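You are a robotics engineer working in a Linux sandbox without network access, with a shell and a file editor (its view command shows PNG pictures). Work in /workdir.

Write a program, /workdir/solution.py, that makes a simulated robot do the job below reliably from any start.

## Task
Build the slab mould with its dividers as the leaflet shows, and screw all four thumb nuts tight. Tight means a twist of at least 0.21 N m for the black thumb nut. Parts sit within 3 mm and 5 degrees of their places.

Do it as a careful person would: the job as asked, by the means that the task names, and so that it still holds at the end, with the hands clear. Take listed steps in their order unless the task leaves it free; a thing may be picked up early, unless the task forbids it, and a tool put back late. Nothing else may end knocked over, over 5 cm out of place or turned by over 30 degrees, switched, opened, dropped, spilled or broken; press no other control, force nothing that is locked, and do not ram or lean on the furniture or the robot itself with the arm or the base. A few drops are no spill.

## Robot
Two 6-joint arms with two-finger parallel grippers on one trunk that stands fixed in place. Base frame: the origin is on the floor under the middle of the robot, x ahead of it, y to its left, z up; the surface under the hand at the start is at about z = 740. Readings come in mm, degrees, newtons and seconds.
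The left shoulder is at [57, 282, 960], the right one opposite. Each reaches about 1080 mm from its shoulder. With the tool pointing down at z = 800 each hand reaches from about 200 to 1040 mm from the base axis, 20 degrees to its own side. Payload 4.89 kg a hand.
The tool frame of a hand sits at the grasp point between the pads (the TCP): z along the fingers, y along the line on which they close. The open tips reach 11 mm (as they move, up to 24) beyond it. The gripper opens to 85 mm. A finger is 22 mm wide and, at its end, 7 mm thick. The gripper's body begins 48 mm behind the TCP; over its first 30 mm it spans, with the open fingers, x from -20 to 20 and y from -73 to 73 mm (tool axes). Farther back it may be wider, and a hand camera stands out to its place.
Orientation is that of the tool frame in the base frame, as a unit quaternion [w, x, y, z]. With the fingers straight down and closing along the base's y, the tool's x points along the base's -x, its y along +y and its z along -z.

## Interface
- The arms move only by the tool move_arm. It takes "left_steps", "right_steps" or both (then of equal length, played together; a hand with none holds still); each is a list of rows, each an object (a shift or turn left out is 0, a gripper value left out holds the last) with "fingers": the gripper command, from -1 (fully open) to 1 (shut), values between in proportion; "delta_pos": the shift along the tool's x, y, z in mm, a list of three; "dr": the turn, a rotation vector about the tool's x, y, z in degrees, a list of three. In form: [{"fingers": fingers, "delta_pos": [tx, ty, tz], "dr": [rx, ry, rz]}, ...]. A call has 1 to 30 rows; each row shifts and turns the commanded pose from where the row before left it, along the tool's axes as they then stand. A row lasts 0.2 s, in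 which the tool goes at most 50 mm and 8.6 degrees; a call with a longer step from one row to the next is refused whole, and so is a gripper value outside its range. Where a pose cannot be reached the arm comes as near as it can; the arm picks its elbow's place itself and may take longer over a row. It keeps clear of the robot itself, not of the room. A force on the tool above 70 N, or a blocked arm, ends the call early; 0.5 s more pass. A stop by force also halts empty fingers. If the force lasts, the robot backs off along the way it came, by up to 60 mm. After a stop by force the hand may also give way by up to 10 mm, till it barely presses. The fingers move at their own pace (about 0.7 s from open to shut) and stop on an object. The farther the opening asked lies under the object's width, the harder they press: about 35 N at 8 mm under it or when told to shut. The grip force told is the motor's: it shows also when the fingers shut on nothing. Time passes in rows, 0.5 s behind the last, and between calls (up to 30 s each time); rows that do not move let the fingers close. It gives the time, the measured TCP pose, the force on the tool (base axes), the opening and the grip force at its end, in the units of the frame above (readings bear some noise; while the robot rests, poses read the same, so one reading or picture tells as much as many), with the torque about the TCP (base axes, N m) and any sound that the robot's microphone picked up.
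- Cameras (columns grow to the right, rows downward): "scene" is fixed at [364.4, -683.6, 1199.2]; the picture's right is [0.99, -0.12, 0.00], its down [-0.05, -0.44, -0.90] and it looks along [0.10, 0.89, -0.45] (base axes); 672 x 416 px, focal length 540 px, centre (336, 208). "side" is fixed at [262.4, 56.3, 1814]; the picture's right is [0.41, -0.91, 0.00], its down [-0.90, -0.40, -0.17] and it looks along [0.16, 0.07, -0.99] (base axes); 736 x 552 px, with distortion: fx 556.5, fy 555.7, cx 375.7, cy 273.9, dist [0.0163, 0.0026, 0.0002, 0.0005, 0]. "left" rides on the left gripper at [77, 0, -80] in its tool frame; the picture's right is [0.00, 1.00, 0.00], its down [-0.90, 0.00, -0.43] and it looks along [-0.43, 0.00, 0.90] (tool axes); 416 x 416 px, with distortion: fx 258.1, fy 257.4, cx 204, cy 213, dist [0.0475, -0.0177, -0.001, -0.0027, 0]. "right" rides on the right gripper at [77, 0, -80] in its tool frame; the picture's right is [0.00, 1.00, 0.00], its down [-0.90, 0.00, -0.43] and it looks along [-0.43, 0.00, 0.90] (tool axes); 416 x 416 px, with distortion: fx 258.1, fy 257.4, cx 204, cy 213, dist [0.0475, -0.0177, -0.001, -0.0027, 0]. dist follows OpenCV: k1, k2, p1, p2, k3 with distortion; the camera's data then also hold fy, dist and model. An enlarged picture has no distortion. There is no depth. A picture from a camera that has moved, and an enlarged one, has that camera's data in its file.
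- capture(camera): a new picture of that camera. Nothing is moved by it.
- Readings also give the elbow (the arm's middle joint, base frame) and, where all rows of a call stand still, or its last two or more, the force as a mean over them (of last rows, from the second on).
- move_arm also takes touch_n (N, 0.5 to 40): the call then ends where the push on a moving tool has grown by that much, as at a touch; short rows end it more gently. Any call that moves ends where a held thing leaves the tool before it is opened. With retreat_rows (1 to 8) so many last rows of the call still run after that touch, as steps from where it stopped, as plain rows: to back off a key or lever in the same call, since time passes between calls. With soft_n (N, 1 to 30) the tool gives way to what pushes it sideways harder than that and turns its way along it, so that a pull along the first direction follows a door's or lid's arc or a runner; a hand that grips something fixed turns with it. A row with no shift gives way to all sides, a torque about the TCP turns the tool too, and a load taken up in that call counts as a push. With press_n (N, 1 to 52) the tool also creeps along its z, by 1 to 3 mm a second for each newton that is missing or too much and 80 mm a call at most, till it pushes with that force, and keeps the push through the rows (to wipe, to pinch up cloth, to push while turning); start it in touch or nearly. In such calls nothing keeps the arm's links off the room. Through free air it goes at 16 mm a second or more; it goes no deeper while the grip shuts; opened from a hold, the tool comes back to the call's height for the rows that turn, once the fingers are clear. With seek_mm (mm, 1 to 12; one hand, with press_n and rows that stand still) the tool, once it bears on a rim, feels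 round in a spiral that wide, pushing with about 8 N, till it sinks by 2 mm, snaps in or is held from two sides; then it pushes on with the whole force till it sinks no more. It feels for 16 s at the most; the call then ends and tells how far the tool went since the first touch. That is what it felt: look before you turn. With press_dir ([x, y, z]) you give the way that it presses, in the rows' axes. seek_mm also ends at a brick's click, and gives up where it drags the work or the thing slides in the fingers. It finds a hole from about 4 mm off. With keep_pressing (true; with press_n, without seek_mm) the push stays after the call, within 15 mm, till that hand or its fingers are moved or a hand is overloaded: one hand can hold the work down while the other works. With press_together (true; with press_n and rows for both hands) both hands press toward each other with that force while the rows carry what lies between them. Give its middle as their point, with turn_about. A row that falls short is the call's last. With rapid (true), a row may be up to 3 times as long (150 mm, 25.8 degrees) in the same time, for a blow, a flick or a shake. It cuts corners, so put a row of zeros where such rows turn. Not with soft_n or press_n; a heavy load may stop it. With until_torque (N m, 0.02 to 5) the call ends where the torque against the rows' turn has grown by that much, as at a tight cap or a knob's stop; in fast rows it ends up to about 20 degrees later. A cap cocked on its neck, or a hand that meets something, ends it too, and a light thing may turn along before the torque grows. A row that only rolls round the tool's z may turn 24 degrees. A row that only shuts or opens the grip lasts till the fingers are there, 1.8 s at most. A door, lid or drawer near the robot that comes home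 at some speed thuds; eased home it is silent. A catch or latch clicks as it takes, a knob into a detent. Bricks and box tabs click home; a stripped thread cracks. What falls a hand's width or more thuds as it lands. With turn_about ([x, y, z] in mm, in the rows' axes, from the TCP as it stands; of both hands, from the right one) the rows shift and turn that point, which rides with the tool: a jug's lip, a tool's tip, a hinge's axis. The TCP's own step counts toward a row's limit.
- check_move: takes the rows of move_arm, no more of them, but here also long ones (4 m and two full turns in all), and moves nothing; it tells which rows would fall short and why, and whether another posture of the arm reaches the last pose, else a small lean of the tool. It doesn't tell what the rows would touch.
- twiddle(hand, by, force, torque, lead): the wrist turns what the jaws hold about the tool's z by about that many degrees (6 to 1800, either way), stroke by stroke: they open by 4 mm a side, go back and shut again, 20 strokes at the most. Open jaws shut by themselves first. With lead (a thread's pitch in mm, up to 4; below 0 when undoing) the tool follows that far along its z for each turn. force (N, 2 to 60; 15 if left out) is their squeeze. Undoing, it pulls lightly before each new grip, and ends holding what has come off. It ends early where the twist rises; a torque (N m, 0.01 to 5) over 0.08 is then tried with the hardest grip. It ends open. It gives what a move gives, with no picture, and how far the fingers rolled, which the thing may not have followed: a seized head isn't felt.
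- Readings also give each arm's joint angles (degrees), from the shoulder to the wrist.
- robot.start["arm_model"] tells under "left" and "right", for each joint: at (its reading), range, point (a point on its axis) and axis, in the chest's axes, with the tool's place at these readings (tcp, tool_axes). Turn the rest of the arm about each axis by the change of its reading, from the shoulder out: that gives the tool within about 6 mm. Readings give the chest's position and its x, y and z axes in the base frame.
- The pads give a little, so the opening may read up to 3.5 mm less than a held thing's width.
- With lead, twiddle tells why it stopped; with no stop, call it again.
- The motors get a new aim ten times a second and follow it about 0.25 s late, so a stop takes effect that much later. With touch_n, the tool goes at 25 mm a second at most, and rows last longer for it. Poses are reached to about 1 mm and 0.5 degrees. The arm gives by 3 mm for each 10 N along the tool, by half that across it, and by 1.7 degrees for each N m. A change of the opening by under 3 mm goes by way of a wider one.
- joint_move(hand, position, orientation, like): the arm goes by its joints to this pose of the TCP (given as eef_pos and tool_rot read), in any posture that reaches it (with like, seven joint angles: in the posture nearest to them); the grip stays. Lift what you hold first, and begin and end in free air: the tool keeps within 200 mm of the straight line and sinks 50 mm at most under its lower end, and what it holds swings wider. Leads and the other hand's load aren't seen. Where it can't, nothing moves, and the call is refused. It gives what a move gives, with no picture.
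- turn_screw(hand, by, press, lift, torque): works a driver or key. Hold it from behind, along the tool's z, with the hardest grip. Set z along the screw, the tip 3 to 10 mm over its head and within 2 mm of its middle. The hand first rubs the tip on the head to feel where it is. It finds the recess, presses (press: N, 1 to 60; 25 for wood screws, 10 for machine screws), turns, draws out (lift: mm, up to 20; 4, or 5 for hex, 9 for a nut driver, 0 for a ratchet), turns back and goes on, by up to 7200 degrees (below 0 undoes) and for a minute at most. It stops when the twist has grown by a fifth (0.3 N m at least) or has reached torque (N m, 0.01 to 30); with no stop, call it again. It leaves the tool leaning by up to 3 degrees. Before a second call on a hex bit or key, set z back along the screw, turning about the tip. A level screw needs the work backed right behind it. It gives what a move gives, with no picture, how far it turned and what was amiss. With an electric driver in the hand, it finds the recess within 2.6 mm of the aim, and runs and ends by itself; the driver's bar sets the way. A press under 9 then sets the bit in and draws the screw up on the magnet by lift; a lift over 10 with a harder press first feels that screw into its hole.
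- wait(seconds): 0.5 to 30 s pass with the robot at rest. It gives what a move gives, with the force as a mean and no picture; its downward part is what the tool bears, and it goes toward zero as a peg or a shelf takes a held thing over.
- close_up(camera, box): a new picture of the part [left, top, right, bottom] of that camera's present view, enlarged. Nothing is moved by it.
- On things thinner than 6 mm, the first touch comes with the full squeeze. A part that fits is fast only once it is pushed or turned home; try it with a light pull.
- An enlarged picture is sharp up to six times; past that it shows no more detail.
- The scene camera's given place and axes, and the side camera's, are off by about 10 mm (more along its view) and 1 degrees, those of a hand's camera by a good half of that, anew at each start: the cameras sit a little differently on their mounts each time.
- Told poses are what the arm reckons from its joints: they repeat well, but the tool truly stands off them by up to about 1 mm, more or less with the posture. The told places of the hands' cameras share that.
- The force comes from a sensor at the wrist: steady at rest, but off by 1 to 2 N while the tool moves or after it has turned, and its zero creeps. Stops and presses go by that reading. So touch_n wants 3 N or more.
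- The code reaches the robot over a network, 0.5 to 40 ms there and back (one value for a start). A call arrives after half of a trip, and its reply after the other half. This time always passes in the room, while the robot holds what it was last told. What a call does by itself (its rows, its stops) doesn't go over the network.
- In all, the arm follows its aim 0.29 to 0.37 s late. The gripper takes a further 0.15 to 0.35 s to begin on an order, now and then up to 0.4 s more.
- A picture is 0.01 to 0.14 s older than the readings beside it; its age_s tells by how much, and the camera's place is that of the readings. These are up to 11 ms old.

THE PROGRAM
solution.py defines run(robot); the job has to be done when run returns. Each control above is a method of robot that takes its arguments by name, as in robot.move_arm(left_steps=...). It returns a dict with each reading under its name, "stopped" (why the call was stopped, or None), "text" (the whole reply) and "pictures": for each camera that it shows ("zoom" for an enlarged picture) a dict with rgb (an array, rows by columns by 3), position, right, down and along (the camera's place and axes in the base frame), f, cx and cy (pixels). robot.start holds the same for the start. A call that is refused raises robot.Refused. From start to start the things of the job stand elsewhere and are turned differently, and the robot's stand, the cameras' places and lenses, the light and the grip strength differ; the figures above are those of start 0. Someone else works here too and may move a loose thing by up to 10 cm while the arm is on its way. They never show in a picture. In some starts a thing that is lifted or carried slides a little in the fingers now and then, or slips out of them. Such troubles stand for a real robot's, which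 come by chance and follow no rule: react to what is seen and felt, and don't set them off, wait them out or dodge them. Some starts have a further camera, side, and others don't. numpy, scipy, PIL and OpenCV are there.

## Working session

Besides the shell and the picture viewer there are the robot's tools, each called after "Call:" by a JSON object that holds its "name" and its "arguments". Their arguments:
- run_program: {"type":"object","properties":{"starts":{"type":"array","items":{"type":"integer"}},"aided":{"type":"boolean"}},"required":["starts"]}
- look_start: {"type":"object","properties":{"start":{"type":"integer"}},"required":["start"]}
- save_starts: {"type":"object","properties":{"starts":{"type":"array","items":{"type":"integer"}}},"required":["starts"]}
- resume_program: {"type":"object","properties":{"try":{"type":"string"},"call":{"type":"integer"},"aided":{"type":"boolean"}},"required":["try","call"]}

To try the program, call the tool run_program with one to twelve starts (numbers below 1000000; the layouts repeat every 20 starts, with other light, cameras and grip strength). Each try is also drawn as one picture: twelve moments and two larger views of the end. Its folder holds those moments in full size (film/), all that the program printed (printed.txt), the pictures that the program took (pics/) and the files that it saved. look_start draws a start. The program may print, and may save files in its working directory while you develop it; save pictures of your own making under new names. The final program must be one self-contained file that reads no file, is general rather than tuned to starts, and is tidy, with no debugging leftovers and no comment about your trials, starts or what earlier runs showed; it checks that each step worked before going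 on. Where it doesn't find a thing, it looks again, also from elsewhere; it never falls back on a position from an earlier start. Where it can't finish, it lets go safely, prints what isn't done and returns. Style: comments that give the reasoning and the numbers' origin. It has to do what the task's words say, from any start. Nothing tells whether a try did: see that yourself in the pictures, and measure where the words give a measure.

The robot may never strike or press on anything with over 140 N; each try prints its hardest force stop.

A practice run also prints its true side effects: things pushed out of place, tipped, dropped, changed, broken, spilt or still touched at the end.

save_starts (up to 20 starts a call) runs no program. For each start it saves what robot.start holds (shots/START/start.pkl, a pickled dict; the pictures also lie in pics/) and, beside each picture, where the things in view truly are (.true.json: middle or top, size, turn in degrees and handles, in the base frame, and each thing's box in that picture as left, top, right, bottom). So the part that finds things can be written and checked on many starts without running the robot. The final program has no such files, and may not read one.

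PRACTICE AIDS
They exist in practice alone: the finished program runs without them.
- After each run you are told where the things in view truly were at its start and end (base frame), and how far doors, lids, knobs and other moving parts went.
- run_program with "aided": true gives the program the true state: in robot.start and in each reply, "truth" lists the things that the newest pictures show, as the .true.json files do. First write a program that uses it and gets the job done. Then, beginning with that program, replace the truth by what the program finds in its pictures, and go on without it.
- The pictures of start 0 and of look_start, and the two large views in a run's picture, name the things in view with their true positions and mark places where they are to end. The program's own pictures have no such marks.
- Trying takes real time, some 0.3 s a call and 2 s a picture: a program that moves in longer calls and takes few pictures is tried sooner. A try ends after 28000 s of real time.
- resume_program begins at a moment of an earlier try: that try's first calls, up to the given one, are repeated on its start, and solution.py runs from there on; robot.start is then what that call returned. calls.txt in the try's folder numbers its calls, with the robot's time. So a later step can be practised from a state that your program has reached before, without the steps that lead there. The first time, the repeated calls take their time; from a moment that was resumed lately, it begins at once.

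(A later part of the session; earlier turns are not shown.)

View /workdir/runs/029_start65/film.png

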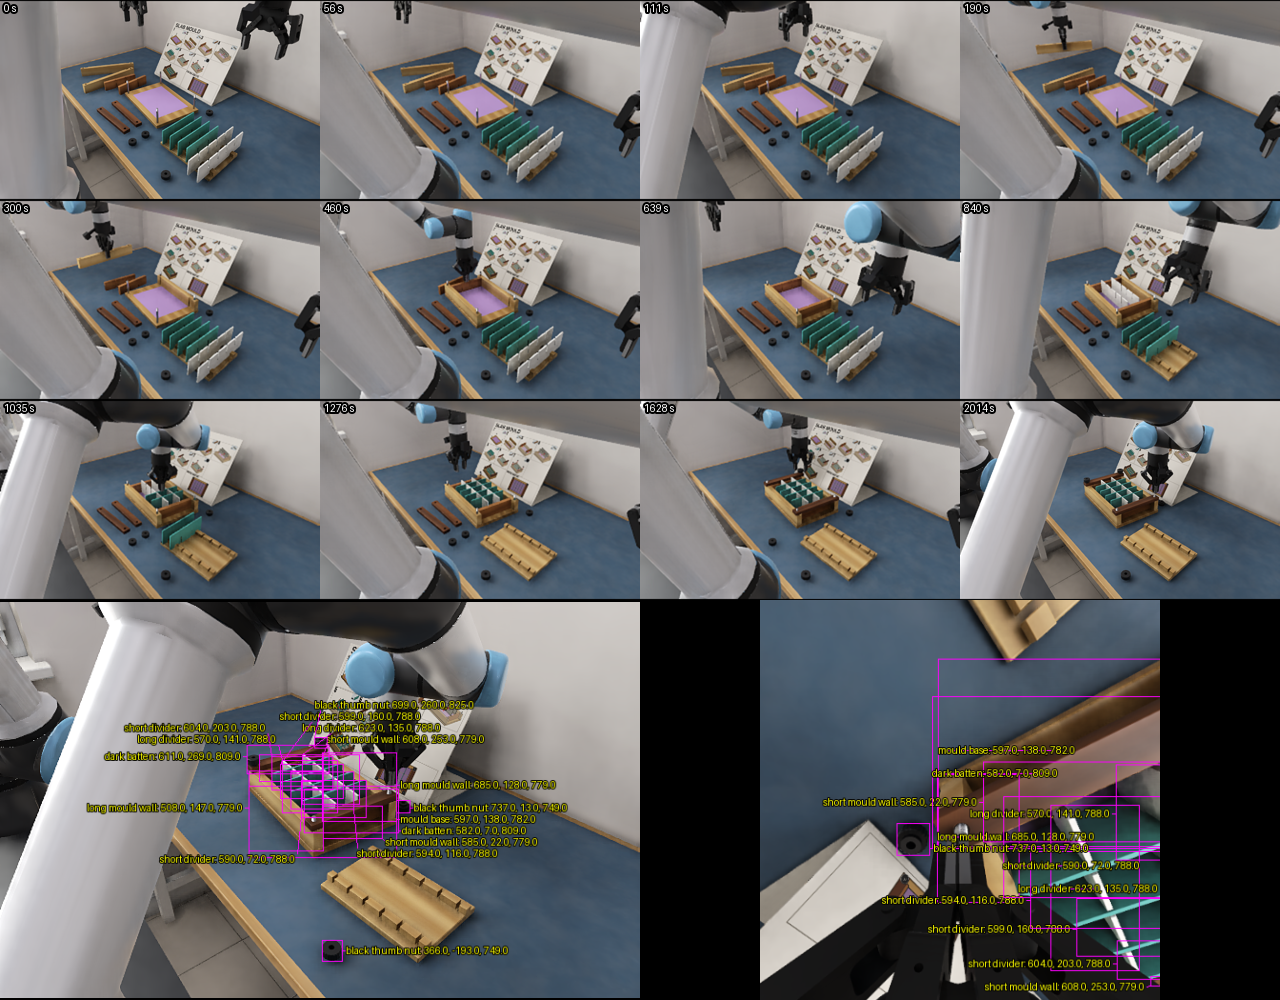

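```bash
cd /workdir && cat > dev/t_nuts.py <<'E'
import glob,re,sys
import numpy as np
num=lambda s:[float(x) for x in re.findall(r'-?\d+\.?\d*(?:e-?\d+)?',s)]
R=[]
for f in sorted(glob.glob('/workdir/runs/%s/log.txt'%sys.argv[1])):
    for b in re.split(r'\n== ',open(f).read())[1:]:
        L=b.split('\n')
        if 'thumb nut' not in L[0]: continue
        d=[num(l) for l in L if l.startswith('  nut down')]; t=[num(l) for l in L if l.startswith('  twiddled')]
        s=[num(l) for l in L if l.startswith('  sight')]; ih=[num(l) for l in L if l.startswith('  in hand')]
        if d and t and len(d[0])==6: R.append((f.split('/')[-2],L[0].split(' t ')[0],d[0],t,s,ih))
tot=np.array([sum(k[0] for k in r[3]) for r in R]); print(len(R),np.percentile(tot,[0,2,10,25,50,75,90,98,100]))
print(np.histogram(tot,np.arange(2000,2800,40)))
for r,T in zip(R,tot):
    t=r[3][0]
    if T>2260 or T<2050 or abs(t[3]-r[2][2]+1)>0.6 or np.hypot(t[1],t[2])>1.5: print(r[0],r[1],T,np.round(r[2],1),np.round(t[:4],1),'sight',r[4][-1][:2],'ih',r[5][-1][:3])
E
python3 dev/t_nuts.py '02[489]*'; grep -n -i "twiddle" -A3 runs/0{0,1}*/log.txt 2>/dev/null | grep "\[.*twiddle" | head -3 | cut -c1-600
```

```text
105 [ 150.   2103.16 2123.4  2137.   2144.   2155.   2379.6  2401.64 2420.  ]
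(array([ 0,  0,  9, 71,  6,  0,  1,  0,  5,  9,  3,  0,  0,  0,  0,  0,  0,
        0,  0]), array([2000, 2040, 2080, 2120, 2160, 2200, 2240, 2280, 2320, 2360, 2400,
       2440, 2480, 2520, 2560, 2600, 2640, 2680, 2720, 2760]))
024_start20 far left thumb nut left 2386.0 [ 0.3 -0.4  7.3  0.1 -0.  -0.2] [3.40e+02 3.00e-01 8.00e-01 1.07e+01] sight [-0.22, 0.22] ih [-0.03, 0.22, -11.67]
024_start32 far left thumb nut right 2129.0 [ 0.7 -0.2  7.4  0.2  0.   0. ] [3.4e+02 1.6e+00 3.0e-01 6.4e+00] sight [0.64, -0.07] ih [0.25, -0.07, -11.32]
024_start32 far right thumb nut right 2140.0 [ 0.1 -0.1  7.2  0.1 -0.   0. ] [340.    1.5  -0.4   6.3] sight [0.54, -0.09] ih [0.5, -0.09, -11.82]
024_start34 near left thumb nut left 2385.0 [-0.4 -0.   7.4  0.1  0.1  0.1] [3.4e+02 2.0e-01 1.0e-01 9.4e+00] sight [0.04, 0.15] ih [-0.61, 0.15, -11.53]
024_start36 far left thumb nut left 2379.0 [-0.1 -0.4  7.2  0.1  0.   0.2] [ 3.4e+02  1.0e+00 -2.0e-01  8.2e+00] sight [0.68, 0.24] ih [0.28, 0.24, -11.62]
024_start36 near right thumb nut right 2325.0 [ 0.3  0.   8.  -0.3  0.1  0.1] [3.4e+02 1.9e+00 3.0e-01 8.5e+00] sight [0.09, -0.1] ih [0.49, -0.1, -11.65]
024_start38 far left thumb nut left 2384.0 [ 0.5  0.2  7.2  0.1  0.2 -0.2] [340.   -0.5   0.    8.6] sight [0.1, -0.24] ih [-0.56, -0.24, -12.35]
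028_start27 far left thumb nut left 2386.0 [ 0.1  0.   7.4 -0.2 -0.2  0.1] [3.4e+02 2.0e-01 1.0e-01 8.7e+00] sight [-0.96, -0.6] ih [-0.14, -0.6, -12.14]
028_start37 near left thumb nut left 2382.0 [-0.2  0.4  7.2 -0.1  0.1  0.2] [340.   -0.7   0.4   9.6] sight [0.3, 0.05] ih [-0.45, 0.05, -12.68]
028_start44 far left thumb nut left 2382.0 [ 0.   0.2  7.5  0.1 -0.  -0.2] [340.    1.4   0.8   7.1] sight [0.11, -0.23] ih [0.18, -0.23, -11.66]
028_start46 near left thumb nut left 2380.0 [-0.4  0.2  7.4  0.1  0.1 -0.2] [ 3.4e+02 -1.0e-01  3.0e-01  8.5e+00] sight [0.03, -0.42] ih [0.01, -0.42, -12.25]
028_start46 far right thumb nut left 2420.0 [-0.5 -0.2  7.5  0.1  0.   0. ] [340.   -1.1   0.4   8.1] sight [-0.0, -0.42] ih [0.22, -0.42, -11.55]
028_start48 near left thumb nut left 2145.0 [ 0.2  0.6  6.9 -0.1  0.1 -0. ] [340.   -1.4   0.5   6. ] sight [-0.52, 0.05] ih [-0.56, 0.05, -12.02]
028_start48 near right thumb nut left 2103.0 [-0.3 -0.1  7.4  0.1  0.  -0. ] [340.   -1.5   0.    6.7] sight [-0.54, -0.0] ih [-0.49, -0.0, -11.92]
028_start54 far left thumb nut left 2279.0 [ 0.   0.3  7.5  0.1 -0.1 -0. ] [340.   -0.9   0.6   6.8] sight [-0.22, 0.12] ih [-0.53, 0.12, -11.89]
028_start54 near left thumb nut left 2155.0 [-0.6  0.5  7.2 -0.1 -0.  -0.2] [340.   -1.4   0.4   6.3] sight [0.11, 0.07] ih [-0.52, 0.07, -12.29]
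028_start54 far right thumb nut left 2344.0 [-0.1 -0.3  7.2 -0.2  0.1 -0.2] [ 3.4e+02  1.0e-01 -4.0e-01  6.9e+00] sight [0.1, 0.09] ih [0.02, 0.09, -12.19]
029_start39 near right thumb nut right 2331.0 [ 0.2  0.4  7.5 -0.1  0.2 -0.2] [340.   -0.6   0.7   8.5] sight [-1.2, 0.14] ih [-0.56, 0.14, -11.96]
029_start54 near left thumb nut left 2382.0 [ 0.2  0.2  7.   0.2 -0.1  0.2] [340.   -1.8  -0.4  10.1] sight [-0.39, 0.09] ih [-0.05, 0.09, -12.01]
029_start60 far right thumb nut right 2146.0 [ 0.4  0.7  7.3 -0.1 -0.  -0.1] [340.   -1.8   0.6   6.1] sight [-1.41, -0.09] ih [-0.93, -0.09, -11.89]
029_start63 near right thumb nut right 2323.0 [0.1 0.2 7.5 0.1 0.  0.1] [3.4e+02 1.4e+00 3.0e-01 8.4e+00] sight [-0.18, -0.08] ih [0.61, -0.08, -12.35]
029_start65 far right thumb nut right 150.0 [-0.1 -0.4  7.5 -0.  -0.2 -0.1] [150.    4.1   0.    9.1] sight [-0.01, 0.01] ih [-0.07, 0.01, -11.65]
029_start69 near right thumb nut left 2416.0 [ 0.1 -0.   9.2 -0.2  0.  -0.2] [ 3.4e+02  6.0e-01 -1.0e-01  8.5e+00] sight [1.11, -0.13] ih [0.29, -0.13, -11.78]
029_start75 near left thumb nut right 2106.0 [-0.4 -0.2  7.   0.2  0.   0.1] [ 3.4e+02 -1.5e+00 -2.0e-01  6.2e+00] sight [-0.58, -0.18] ih [-0.69, -0.18, -11.86]
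029_start75 near right thumb nut right 2326.0 [ 0.   0.6  7.4 -0.2 -0.   0. ] [ 3.4e+02 -3.0e-01  5.0e-01  9.5e+00] sight [-1.12, -0.17] ih [0.61, -0.17, -11.56]
029_start76 near left thumb nut left 2403.0 [-0.2  0.5  7.2  0.1 -0.2 -0.2] [ 3.4e+02 -8.0e-01  2.0e-01  8.2e+00] sight [-0.45, -0.18] ih [0.15, -0.18, -12.01]
runs/017_start2/log.txt:225:   [708] twiddle time: 970.2 | left_eef_pos: [700.6, -52.8, 848.8] | left_tool_rot: [0.002, 1.0, 0.011, -0.005] | left_force: [-2.7, -6.4, -3.2] | left_mean force: [-2.6, -6.51, -3.26] | left_wrist_torque: [0.85, -0.41, -0.01] | left_finger_gap: 43.9 | left_grip_force: 0.1 | left_joint angles: [26.6, 49.3, 0.0, 62.4, 111.3, 89.5, -152.2] | left_elbow: [345.0, 270.1, 1236.9] | right_eef_pos: [420.2, -519.3, 1039.6] | right_tool_rot: [-0.002, 0.0, 1.0, 0.0] | right_force: [0.0, 0.5, -0.7] | right_mean force: [0.11, 0.5, -0.91] | right_wrist_torque: [-0.06, 0.0, -0.03]
runs/017_start2/log.txt:227:   [709] twiddle time: 1039.1 | left_eef_pos: [701.6, -52.7, 846.7] | left_tool_rot: [0.003, 0.132, 0.991, -0.007] | left_force: [-0.1, -0.1, -1.0] | left_mean force: [-0.24, -0.07, -0.98] | left_wrist_torque: [-0.02, -0.02, -0.01] | left_finger_gap: 43.9 | left_grip_force: 0.0 | left_joint angles: [26.5, 49.0, 0.0, 63.6, 113.2, 89.3, 11.3] | left_elbow: [344.0, 271.1, 1239.0] | right_eef_pos: [420.2, -519.3, 1039.6] | right_tool_rot: [-0.002, 0.0, 1.0, 0.0] | right_force: [0.5, 0.4, -1.0] | right_mean force: [0.36, 0.37, -1.09] | right_wrist_torque: [-0.07, 0.07, -
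runs/017_start2/log.txt:246:   [737] twiddle time: 1137.5 | left_eef_pos: [524.4, -31.2, 862.0] | left_tool_rot: [0.001, 1.0, 0.011, -0.001] | left_force: [-2.1, -6.9, -3.1] | left_mean force: [-2.03, -6.92, -2.88] | left_wrist_torque: [0.96, -0.34, -0.01] | left_finger_gap: 43.7 | left_grip_force: 0.1 | left_joint angles: [32.2, 29.9, 0.0, 95.0, 124.9, 89.9, -146.5] | left_elbow: [236.1, 301.0, 1328.1] | right_eef_pos: [420.2, -519.3, 1039.6] | right_tool_rot: [-0.002, 0.0, 1.0, 0.0] | right_force: [0.9, 0.8, -0.4] | right_mean force: [0.68, 0.59, -0.26] | right_wrist_torque: [-0.11, 0.11, 0.
```

```bash
cd /workdir && ls && wc -l src/*.py
```

```text
dev
pics
runs
shots
solution.py
src
src_020
src_024
src_028
src_029
start0
view
   97 src/a_geometry.py
   99 src/b_kit.py
  191 src/c_vision.py
  182 src/d_fit.py
  231 src/e_hand.py
  930 src/f_job.py
 1730 total
```

```bash
cd /workdir && cat src/a_geometry.py src/b_kit.py
```

```text
"""Builds the slab mould as its leaflet shows and screws the four thumb nuts tight.

Order of the leaflet: long walls over the studs (grooves inward), short walls into those
grooves (their own grooves inward), long dividers (slots up), short dividers (slots down),
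battens over the studs, thumb nuts.

The fits have about a millimetre of play, so all is measured with the hand cameras. Each is
first calibrated on the base's purple liner. A part is then measured in the fingers and its
seat on the mould with the same camera, so that the errors that remain mostly cancel.

Lengths are in mm, angles in degrees. A pose is a 4 x 4 matrix. A part's frame has its origin
in the middle of its top face, x along it and z up; grooves open toward +y.
"""
import itertools
import math

import cv2
import numpy as np
from scipy.optimize import least_squares
from scipy.spatial.transform import Rotation


class Trouble(Exception):
    """A step did not work; the caller may try it another way."""


class Slipped(Trouble):
    """A part has left the fingers, and may lie anywhere."""


class GiveUp(Exception):
    """There is no further way to try."""


# ---------------------------------------------------------------------------- geometry

def pose(x=0.0, y=0.0, z=0.0, yaw=0.0, pitch=0.0, roll=0.0):
    frame = np.eye(4)
    frame[:3, :3] = Rotation.from_euler("ZYX", [yaw, pitch, roll], degrees=True).as_matrix()
    frame[:3, 3] = x, y, z
    return frame


def angles(frame):
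    """Yaw, pitch and roll, as pose() takes them."""
    return Rotation.from_matrix(frame[:3, :3]).as_euler("ZYX", degrees=True)


def yaw_of(frame):
    return math.degrees(math.atan2(frame[1, 0], frame[0, 0]))


def wrap(angle, period=360.0):
    return (angle + period / 2) % period - period / 2


def inv(frame):
    return np.linalg.inv(frame)


def apply(frame, points):
    return np.asarray(points, float) @ frame[:3, :3].T + frame[:3, 3]


def nudge(step):
    """The pose for a shift (mm) and a rotation vector (degrees), given as six numbers."""
    frame = np.eye(4)
    frame[:3, :3] = Rotation.from_rotvec(step[3:], degrees=True).as_matrix()
    frame[:3, 3] = step[:3]
    return frame


def at_height(frame, z):
    frame = frame.copy()
    frame[2, 3] = z
    return frame


def raised(frame, by):
    return at_height(frame, frame[2, 3] + by)


def backed(frame, by):
    """The pose, moved along its own z."""
    return frame @ pose(z=by)


def shifted(frame, x=0.0, y=0.0):
    """The pose, moved along the base's axes."""
    return pose(x, y) @ frame


def apart(a, b):
    """The level distance between two poses."""
    return float(np.linalg.norm(a[:2, 3] - b[:2, 3]))


# ---------------------------------------------------------------------------- the kit
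# Sizes are as measured in close-ups of the parts. The mould's frame has its origin in the
# middle of the liner's surface, x along the long walls and z up.

BASE_SIZE = (296.0, 204.0)
LINER_OVER_TABLE = 17.0
STUD_X, STUD_Y, STUD_TOP = 132.0, 89.0, 67.0
STUD_SHOULDER = 55.0        # where the thread ends and the wider shank begins
THREAD_PITCH = 1.25
WALL_TOP = 45.0
SHORT_WALL_X = 115.5        # middle of the long walls' 16.2 mm grooves
LONG_DIVIDER_Y = 27.0       # middle of the short walls' 5.2 mm grooves
SHORT_DIVIDER_X = (-66.0, -22.0, 22.0, 66.0)    # the long dividers' 5.2 mm slots
DIVIDER_TOP = 62.0          # their slots are half as deep
CHAMFER = 1.5               # on the dividers' corners and slot mouths


def edge(start, end, z=0.0):
    """Rows of (x, y, z, outward normal x, y) along an edge that has the part on its left.

    Short edges get as many as 8 points, since they alone fix a part's place along its length.
    """
    start, end = np.array(start, float), np.array(end, float)
    length = np.linalg.norm(end - start)
    way = (end - start) / length
    margin = min(1.5, 0.3 * length)     # corners are rounded
    steps = np.linspace(margin, length - margin, max(8, int(length / 1.5)))
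    return np.array([[*(start + s * way), z, way[1], -way[0]] for s in steps])


def circle(x, radius, hole=False, count=36):
    turn = np.linspace(0, 2 * math.pi, count, endpoint=False)
    rim = np.c_[np.cos(turn), np.sin(turn)]
    return np.c_[rim * radius + [x, 0], np.zeros(count), -rim if hole else rim]


def bar(length, width, notches=(), notch_width=0.0, notch_depth=0.0):
    """The outline of a rectangle with notches in its +y side."""
    x, y = length / 2, width / 2
    corners = [(-x, y), (-x, -y), (x, -y), (x, y)]
    for middle in sorted(notches, reverse=True):
        right, left = middle + notch_width / 2, middle - notch_width / 2
        corners += [(right, y), (right, y - notch_depth), (left, y - notch_depth), (left, y)]
    return np.vstack([edge(a, b) for a, b in zip(corners, corners[1:] + corners[:1])])


def divider_top(length):
    """The outline of a 4 mm sheet's top edge, within its bevels; its ends show at the foot of their chamfers."""
    outline = bar(length, 3.7)
    outline[np.abs(outline[:, 3]) > 0.5, 2] = -CHAMFER
    return outline


class Kind:
    """A kind of part.

    rest: the height of its top over the table where it waits. grip_depth: how far the
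    fingertips go down its sides. landmark: how far from its middle a groove, hole or end lies;
    seen from straight above, that tells its place whatever its exact height. perch: the height
    in the mould of what it can stand on, when its turn has come, to be gripped anew.
    """

    def __init__(self, name, size, outline, rest, grip_depth, landmark=0.0, grooved=False, perch=None):
        self.name, self.outline, self.rest, self.grooved = name, outline, rest, grooved
        self.length, self.width, self.height = size
        self.grip_depth, self.landmark, self.perch = grip_depth, landmark, perch
        self.opening = self.width + 8       # the battens lie as little as 19 mm apart
        self.upright, self.fallen = self, None

    def may_fall(self, slots=(), slots_up=True):
        """Adds the shape that the part has when it lies on its side, with its top edge toward +y."""
        outline = bar(self.length, self.height, slots, 5.2, self.height / 2)
        outline[:, [0, 1, 3, 4]] *= 1 if slots_up else -1
        # At that grip depth the gripper's links still pass over a wall that stands beside it.
        self.fallen = Kind("fallen " + self.name, (self.length, self.height, self.width), outline,
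                           rest=self.width, grip_depth=9)
        self.fallen.upright = self


LONG_WALL = Kind("long wall", (292, 20, 45),
                 np.vstack([bar(292, 20, (-SHORT_WALL_X, SHORT_WALL_X), 16.2, 5),
                            circle(-STUD_X, 4.8, True), circle(STUD_X, 4.8, True)]),
                 rest=45, grip_depth=32, landmark=SHORT_WALL_X, grooved=True, perch=0.0)
SHORT_WALL = Kind("short wall", (167, 15, 45), bar(167, 15, (-LONG_DIVIDER_Y, LONG_DIVIDER_Y), 5.2, 4),
                  rest=45, grip_depth=32, landmark=75.5, grooved=True, perch=0.0)
LONG_DIVIDER = Kind("long divider", (223, 4, 62), divider_top(223), rest=74, grip_depth=28, landmark=103.5)
SHORT_DIVIDER = Kind("short divider", (157, 4, 62), divider_top(157), rest=74, grip_depth=28, landmark=70.5)
BATTEN = Kind("batten", (204, 28, 14),
              np.vstack([bar(204, 28), circle(-STUD_Y, 4.9, True), circle(STUD_Y, 4.9, True)]),
              rest=14, grip_depth=11, landmark=STUD_Y, perch=DIVIDER_TOP)
NUT = Kind("thumb nut", (29, 29, 18), np.vstack([circle(0, 13.5, count=60), circle(0, 4.3, True)]),
           rest=18, grip_depth=12, perch=WALL_TOP + BATTEN.height)
LINER_OUTLINE = bar(214, 156)
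LONG_WALL.may_fall()
SHORT_WALL.may_fall()
LONG_DIVIDER.may_fall(SHORT_DIVIDER_X)
SHORT_DIVIDER.may_fall((-LONG_DIVIDER_Y, LONG_DIVIDER_Y), slots_up=False)
```

```bash
cd /workdir && cat src/e_hand.py
```

```text
# ---------------------------------------------------------------------------- the hands
# A hand's frame is its tool frame turned so that z points up from the fingers: it equals the
# base's axes when the fingers point down and the camera is on the robot's side.

TOOL_AXES = np.diag([-1.0, 1.0, -1.0])
CAMERA_ON_HAND = np.array([[0, 0.9028, 0.4301, -77], [1, 0, 0, 0], [0, 0.4301, -0.9028, 80], [0, 0, 0, 1]])
CAMERA_LEAN = 25.5          # pitching the hand by this much makes its camera look straight down
PICTURE_SIZE = 416
FULL_GAP = 85.0
TIP_REACH = 24.0            # of the fingertips beyond the TCP, at small openings
WRIST_HEIGHT = 242.0        # of the wrist over the TCP, from the arm's model
WRIST_OFFSET = 127.0        # of the wrist from the arm's plane, from the arm's model
SENSOR_HEIGHT = 138.0       # over the TCP: the lever at which the force's creep shows in the torque
FORCE_CREEP = 2.0           # N, at the most, within the minute after a tare


def tip_reach(gap):
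    """The fingers swing on links: their tips reach 24 mm beyond the TCP when shut, 11 mm when open."""
    return TIP_REACH - 13 * (gap / FULL_GAP) ** 2


def gripper_outline(gap):
    """Points on the gripper's flanks, in the hand's frame, as measured in a picture from the side."""
    heights = np.arange(0, 96, 1.5)     # over the fingertips
    flank = np.interp(heights, [0, 7, 37, 44, 60, 95], np.r_[gap / 2 + np.array([7, 13, 13, 32, 37]), 67])
    return np.array([(x * (11 if z < 37 else 18), side * y, z - TIP_REACH)
                     for y, z in zip(flank, heights) for side in (-1, 1) for x in (-1, -0.5, 0, 0.5, 1)])


class Hand:
    def __init__(self, robot, side):
        self.robot, self.side = robot, side
        self.outward = 1 if side == "left" else -1
        self.axis = np.array(robot.start["chest position"]) + robot.start["arm_model"][side]["point"][0]
        self.mount, self.gains = np.eye(4), np.ones(3)
        self.held = None
        self.liner_height = None    # as this hand sees it, once its camera is calibrated
        self._read(robot.start)
        self.aim = self.pose        # the commanded pose, which the rows of a call start from

    def _read(self, reply):
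        w, x, y, z = reply[self.side + "_tool_rot"]
        self.pose = np.eye(4)
        self.pose[:3, :3] = Rotation.from_quat([x, y, z, w]).as_matrix() @ TOOL_AXES
        self.pose[:3, 3] = reply[self.side + "_eef_pos"]
        self.gap = reply[self.side + "_finger_gap"]
        self.force = np.array(reply[self.side + "_force"])
        self.torque = np.array(reply[self.side + "_wrist_torque"])
        self.reply = reply

    @property
    def lens(self):
        """The camera's place in the hand's frame."""
        return (CAMERA_ON_HAND @ self.mount)[:3, 3]

    def stretch(self, goal):
        """The level distance from the arm's axis to its wrist; its links allow up to 900 mm."""
        return float(np.linalg.norm(apply(goal, [0, 0, WRIST_HEIGHT])[:2] - self.axis[:2]))

    def heading(self, goal):
        """The yaw that puts the last joint in the middle of its range of 170 degrees either way."""
        dx, dy = goal[:2, 3] - self.axis[:2]
        return math.degrees(math.atan2(dy, dx) + self.outward * math.asin(min(1.0, WRIST_OFFSET / math.hypot(dx, dy))))

    def can_roll_to(self, goal, spare=15):
        return abs(wrap(yaw_of(goal) - self.heading(goal))) < 170 - spare

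    def can_go(self, *goals):
        """Whether the arm gets through these poses without meeting the robot itself."""
        path = []
        for goal in goals:
            path += self.line(path[-1] if path else self.aim, goal, speed=250, turn=45, eased=False)
        return "every row is in reach" in self.robot.check_move(**{self.side + "_steps": self._rows(path)})["text"]

    def has_lost(self, held):
        """Fingers that are told to shut close up when the part leaves them."""
        return self.gap < held.kind.width / 2 or "left the tool" in (self.reply["stopped"] or "")

    def _rows(self, path):
        rows = []
        for here, there in zip([self.aim] + path, path):
            step = inv(here) @ there
            turn = Rotation.from_matrix(step[:3, :3]).as_rotvec(degrees=True)
            rows.append({"delta_pos": (TOOL_AXES @ step[:3, 3]).tolist(), "dr": (TOOL_AXES @ turn).tolist()})
        return rows

    def follow(self, path, still=2, gap=None, **options):
        """Moves through poses, a row each, and rests for `still` rows. False if it was stopped."""
        rows = self._rows(path) + [{"delta_pos": [0, 0, 0]} for _ in range(still)]
        if gap is not None:
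            rows[0]["fingers"] = 1 - 2 * gap / FULL_GAP
        for first in range(0, len(rows), 30):
            self._read(self.robot.move_arm(**{self.side + "_steps": rows[first:first + 30]}, **options))
            if self.reply["stopped"]:
                note("stopped:", self.reply["stopped"])  #DEV
                self.aim = self.pose
            if self.held is not None and self.has_lost(self.held):
                lost, self.held = self.held, None
                raise Slipped(f"the {lost.kind.name} has slipped out of the fingers")
            if self.reply["stopped"]:
                return False
        self.aim = path[-1] if path else self.aim
        return True

    def line(self, start, goal, speed=45.0, turn=8.0, eased=True):
        """Poses from start to goal, `speed` mm or `turn` degrees a row, within the last joint's range."""
        def numbers(frame):
            yaw, pitch, roll = angles(frame)
            return np.r_[frame[:3, 3], self.heading(frame) + wrap(yaw - self.heading(frame)), pitch, roll]

        first, last = numbers(start), numbers(goal)
        rows = max(np.linalg.norm(last[:3] - first[:3]) / speed, np.abs(last[3:] - first[3:]).sum() / turn)
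        steps = np.ones(max(1, math.ceil(rows)))
        if eased and rows > 0.4:
            steps = np.r_[0.3, 0.6, steps[1:], 0.6, 0.3]
        return [pose(*(first + share * (last - first))) for share in np.cumsum(steps) / steps.sum()]

    def go(self, *goals, speed=45.0, gap=None):
        """Moves through free air, by straight lines; raises Trouble if it does not get there."""
        path = []
        for goal in goals:
            path += self.line(path[-1] if path else self.aim, goal, speed)
        if not self.follow(path, gap=gap):
            raise Trouble(f"the {self.side} arm was stopped on its way: {self.reply['stopped']}")
        # Poses are reached to 1 mm and half a degree; more shows that the aim was lost track of.
        for retry in (True, False):
            miss = inv(goals[-1]) @ self.pose
            if np.linalg.norm(miss[:3, 3]) < 1.8 and np.abs(angles(miss)).max() < 0.8:
                return
            note("missed by", show(miss))  #DEV
            self.aim = self.pose
            if retry and np.linalg.norm(miss[:3, 3]) < 12:
                self.follow(self.line(self.aim, goals[-1], speed))
            elif np.linalg.norm(miss[:3, 3]) > 4:
                raise Trouble(f"the {self.side} arm cannot reach {np.round(goals[-1][:3, 3])}")

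    def travel(self, goal, over, gap=None):
        """Goes to a pose by a way that keeps the TCP at least as high as `over` while it moves level."""
        goals = [goal]
        if apart(self.aim, goal) > 8 or abs(yaw_of(self.aim) - yaw_of(goal)) > 8:
            goals = [at_height(self.aim, over)] if self.aim[2, 3] < over - 1 else []
            goals += [at_height(goal, over), goal] if goal[2, 3] < over - 1 else [goal]
        self.go(*goals, gap=gap)

    def align(self, goal, points, tolerance):
        """Goes to a pose so that points that ride with the hand are within tolerance, level.

        The arm aims in steps of 1 mm and half a degree, on a grid that lies differently after
        each larger move. So the hand backs off and comes in again until the rest is small.
        """
        for attempt in range(9):
            miss = np.abs(apply(inv(goal) @ self.pose, points) - points)[:, :2].max()
            if miss < tolerance + 0.04 * attempt:
                note("  align", attempt, f"{miss:.2f}")  #DEV
                return
            # Part of each miss is taken as an error in the reckoned aim, the rest as the grid's.
            error = inv(self.aim) @ self.pose
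            self.aim = self.aim @ pose(*(0.4 * np.r_[error[:3, 3], angles(error)]))
            self.follow([goal @ pose(1.5, 1.5, 4, yaw=2.0), goal])

    def feel(self, goal, speed, touch):
        """Goes toward a pose, `speed` mm a row, till the push has grown by `touch` newtons. True if it did."""
        return not self.follow(self.line(self.aim, goal, speed, eased=False), still=0, touch_n=touch)

    def feel_down(self, to_z, speed, touch=4.0):
        return self.feel(at_height(self.aim, to_z), speed, touch)

    def tare(self):
        """Takes the force and torque in free air as zero.

        After a turn of the wrist the sensor reads up to 6 N off, until a call that feels for a
        touch; so such a call comes first.
        """
        self.follow([raised(self.aim, 0.2)], still=0, touch_n=20)
        self.follow([], still=3)
        self.zero = self.force, self.torque

    def load(self, depth):
        """The force and the torque about the TCP since tare(), in the hand's axes, of a touch `depth` under the TCP.

        The force's zero creeps, while the torque about the sensor stays true. That torque gives
        the force along y. Along x, a push under one end adds to it, so there it only tells what
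        share of the reading to believe.
        """
        axes, sensor = self.pose[:3, :3], np.array([0, 0, SENSOR_HEIGHT / 1000])
        force, torque = (self.force - self.zero[0]) @ axes, (self.torque - self.zero[1]) @ axes
        about_sensor = torque - np.cross(sensor, force)
        by_torque = np.array([-about_sensor[1], about_sensor[0]]) * 1000 / (SENSOR_HEIGHT + depth)
        force[0] -= np.clip(force[0] - np.median([0, force[0], by_torque[0]]), -FORCE_CREEP, FORCE_CREEP)
        force[1] = by_torque[1]
        return force, about_sensor + np.cross(sensor, force)

    def open_to(self, gap):
        self._read(self.robot.move_arm(**{self.side + "_steps": [{"fingers": 1 - 2 * gap / FULL_GAP}]}))

    def twiddle(self, by, torque):
        """Screws a nut down, stroke by stroke. Gives the degrees turned and whether that twist was reached."""
        self._read(self.robot.twiddle(hand=self.side, by=by, force=15, torque=torque, lead=THREAD_PITCH))
        self.aim = self.pose
        return self.reply["fingers rolled"], "rose to the torque" in (self.reply["stopped"] or "")

    def _picture(self, box):
        return self.robot.close_up(camera=self.side, box=box)["pictures"]["zoom"]

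    def look(self):
        """The whole picture. It is asked for as an enlargement, since these have no distortion."""
        picture = self._picture([0, 0, PICTURE_SIZE, PICTURE_SIZE])
        self.gains = white_balance(picture["rgb"], self.gains)
        return View(picture, self.mount, self.gains)

    def zoom(self, points, margin):
        """An enlarged picture of the points, with a margin in mm round them."""
        lens = self.robot.start["pictures"][self.side]
        local = apply(inv(self.pose @ CAMERA_ON_HAND @ self.mount), np.atleast_2d(points))
        depth = np.maximum(local[:, 2:], 20.0)
        slopes = local[:, :2] / depth
        slopes *= 1 + lens["dist"][0] * np.sum(slopes ** 2, axis=1, keepdims=True)
        pixels, rim = slopes * lens["f"] + [lens["cx"], lens["cy"]], margin * lens["f"] / depth
        low = np.clip((pixels - rim).min(axis=0), 0, PICTURE_SIZE)
        high = np.clip((pixels + rim).max(axis=0), 0, PICTURE_SIZE)
        # Enlargements are sharp up to six times.
        size = math.ceil(min(max(np.max(high - low), PICTURE_SIZE / 6), PICTURE_SIZE))
        left, top = (int(c) for c in np.clip((low + high - size) / 2, 0, PICTURE_SIZE - size))
        return View(self._picture([left, top, left + size, top + size]), self.mount, self.gains)

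    def over(self, point, height, yaw=0.0, pitch=0.0, ahead=0.0, aside=0.0):
        """The hand's pose with its camera `height` over a point, which lies `ahead` and `aside` of it."""
        goal = pose(*point, yaw) @ pose(-ahead, -aside, height, pitch=pitch)
        return goal @ pose(*-self.lens)
```

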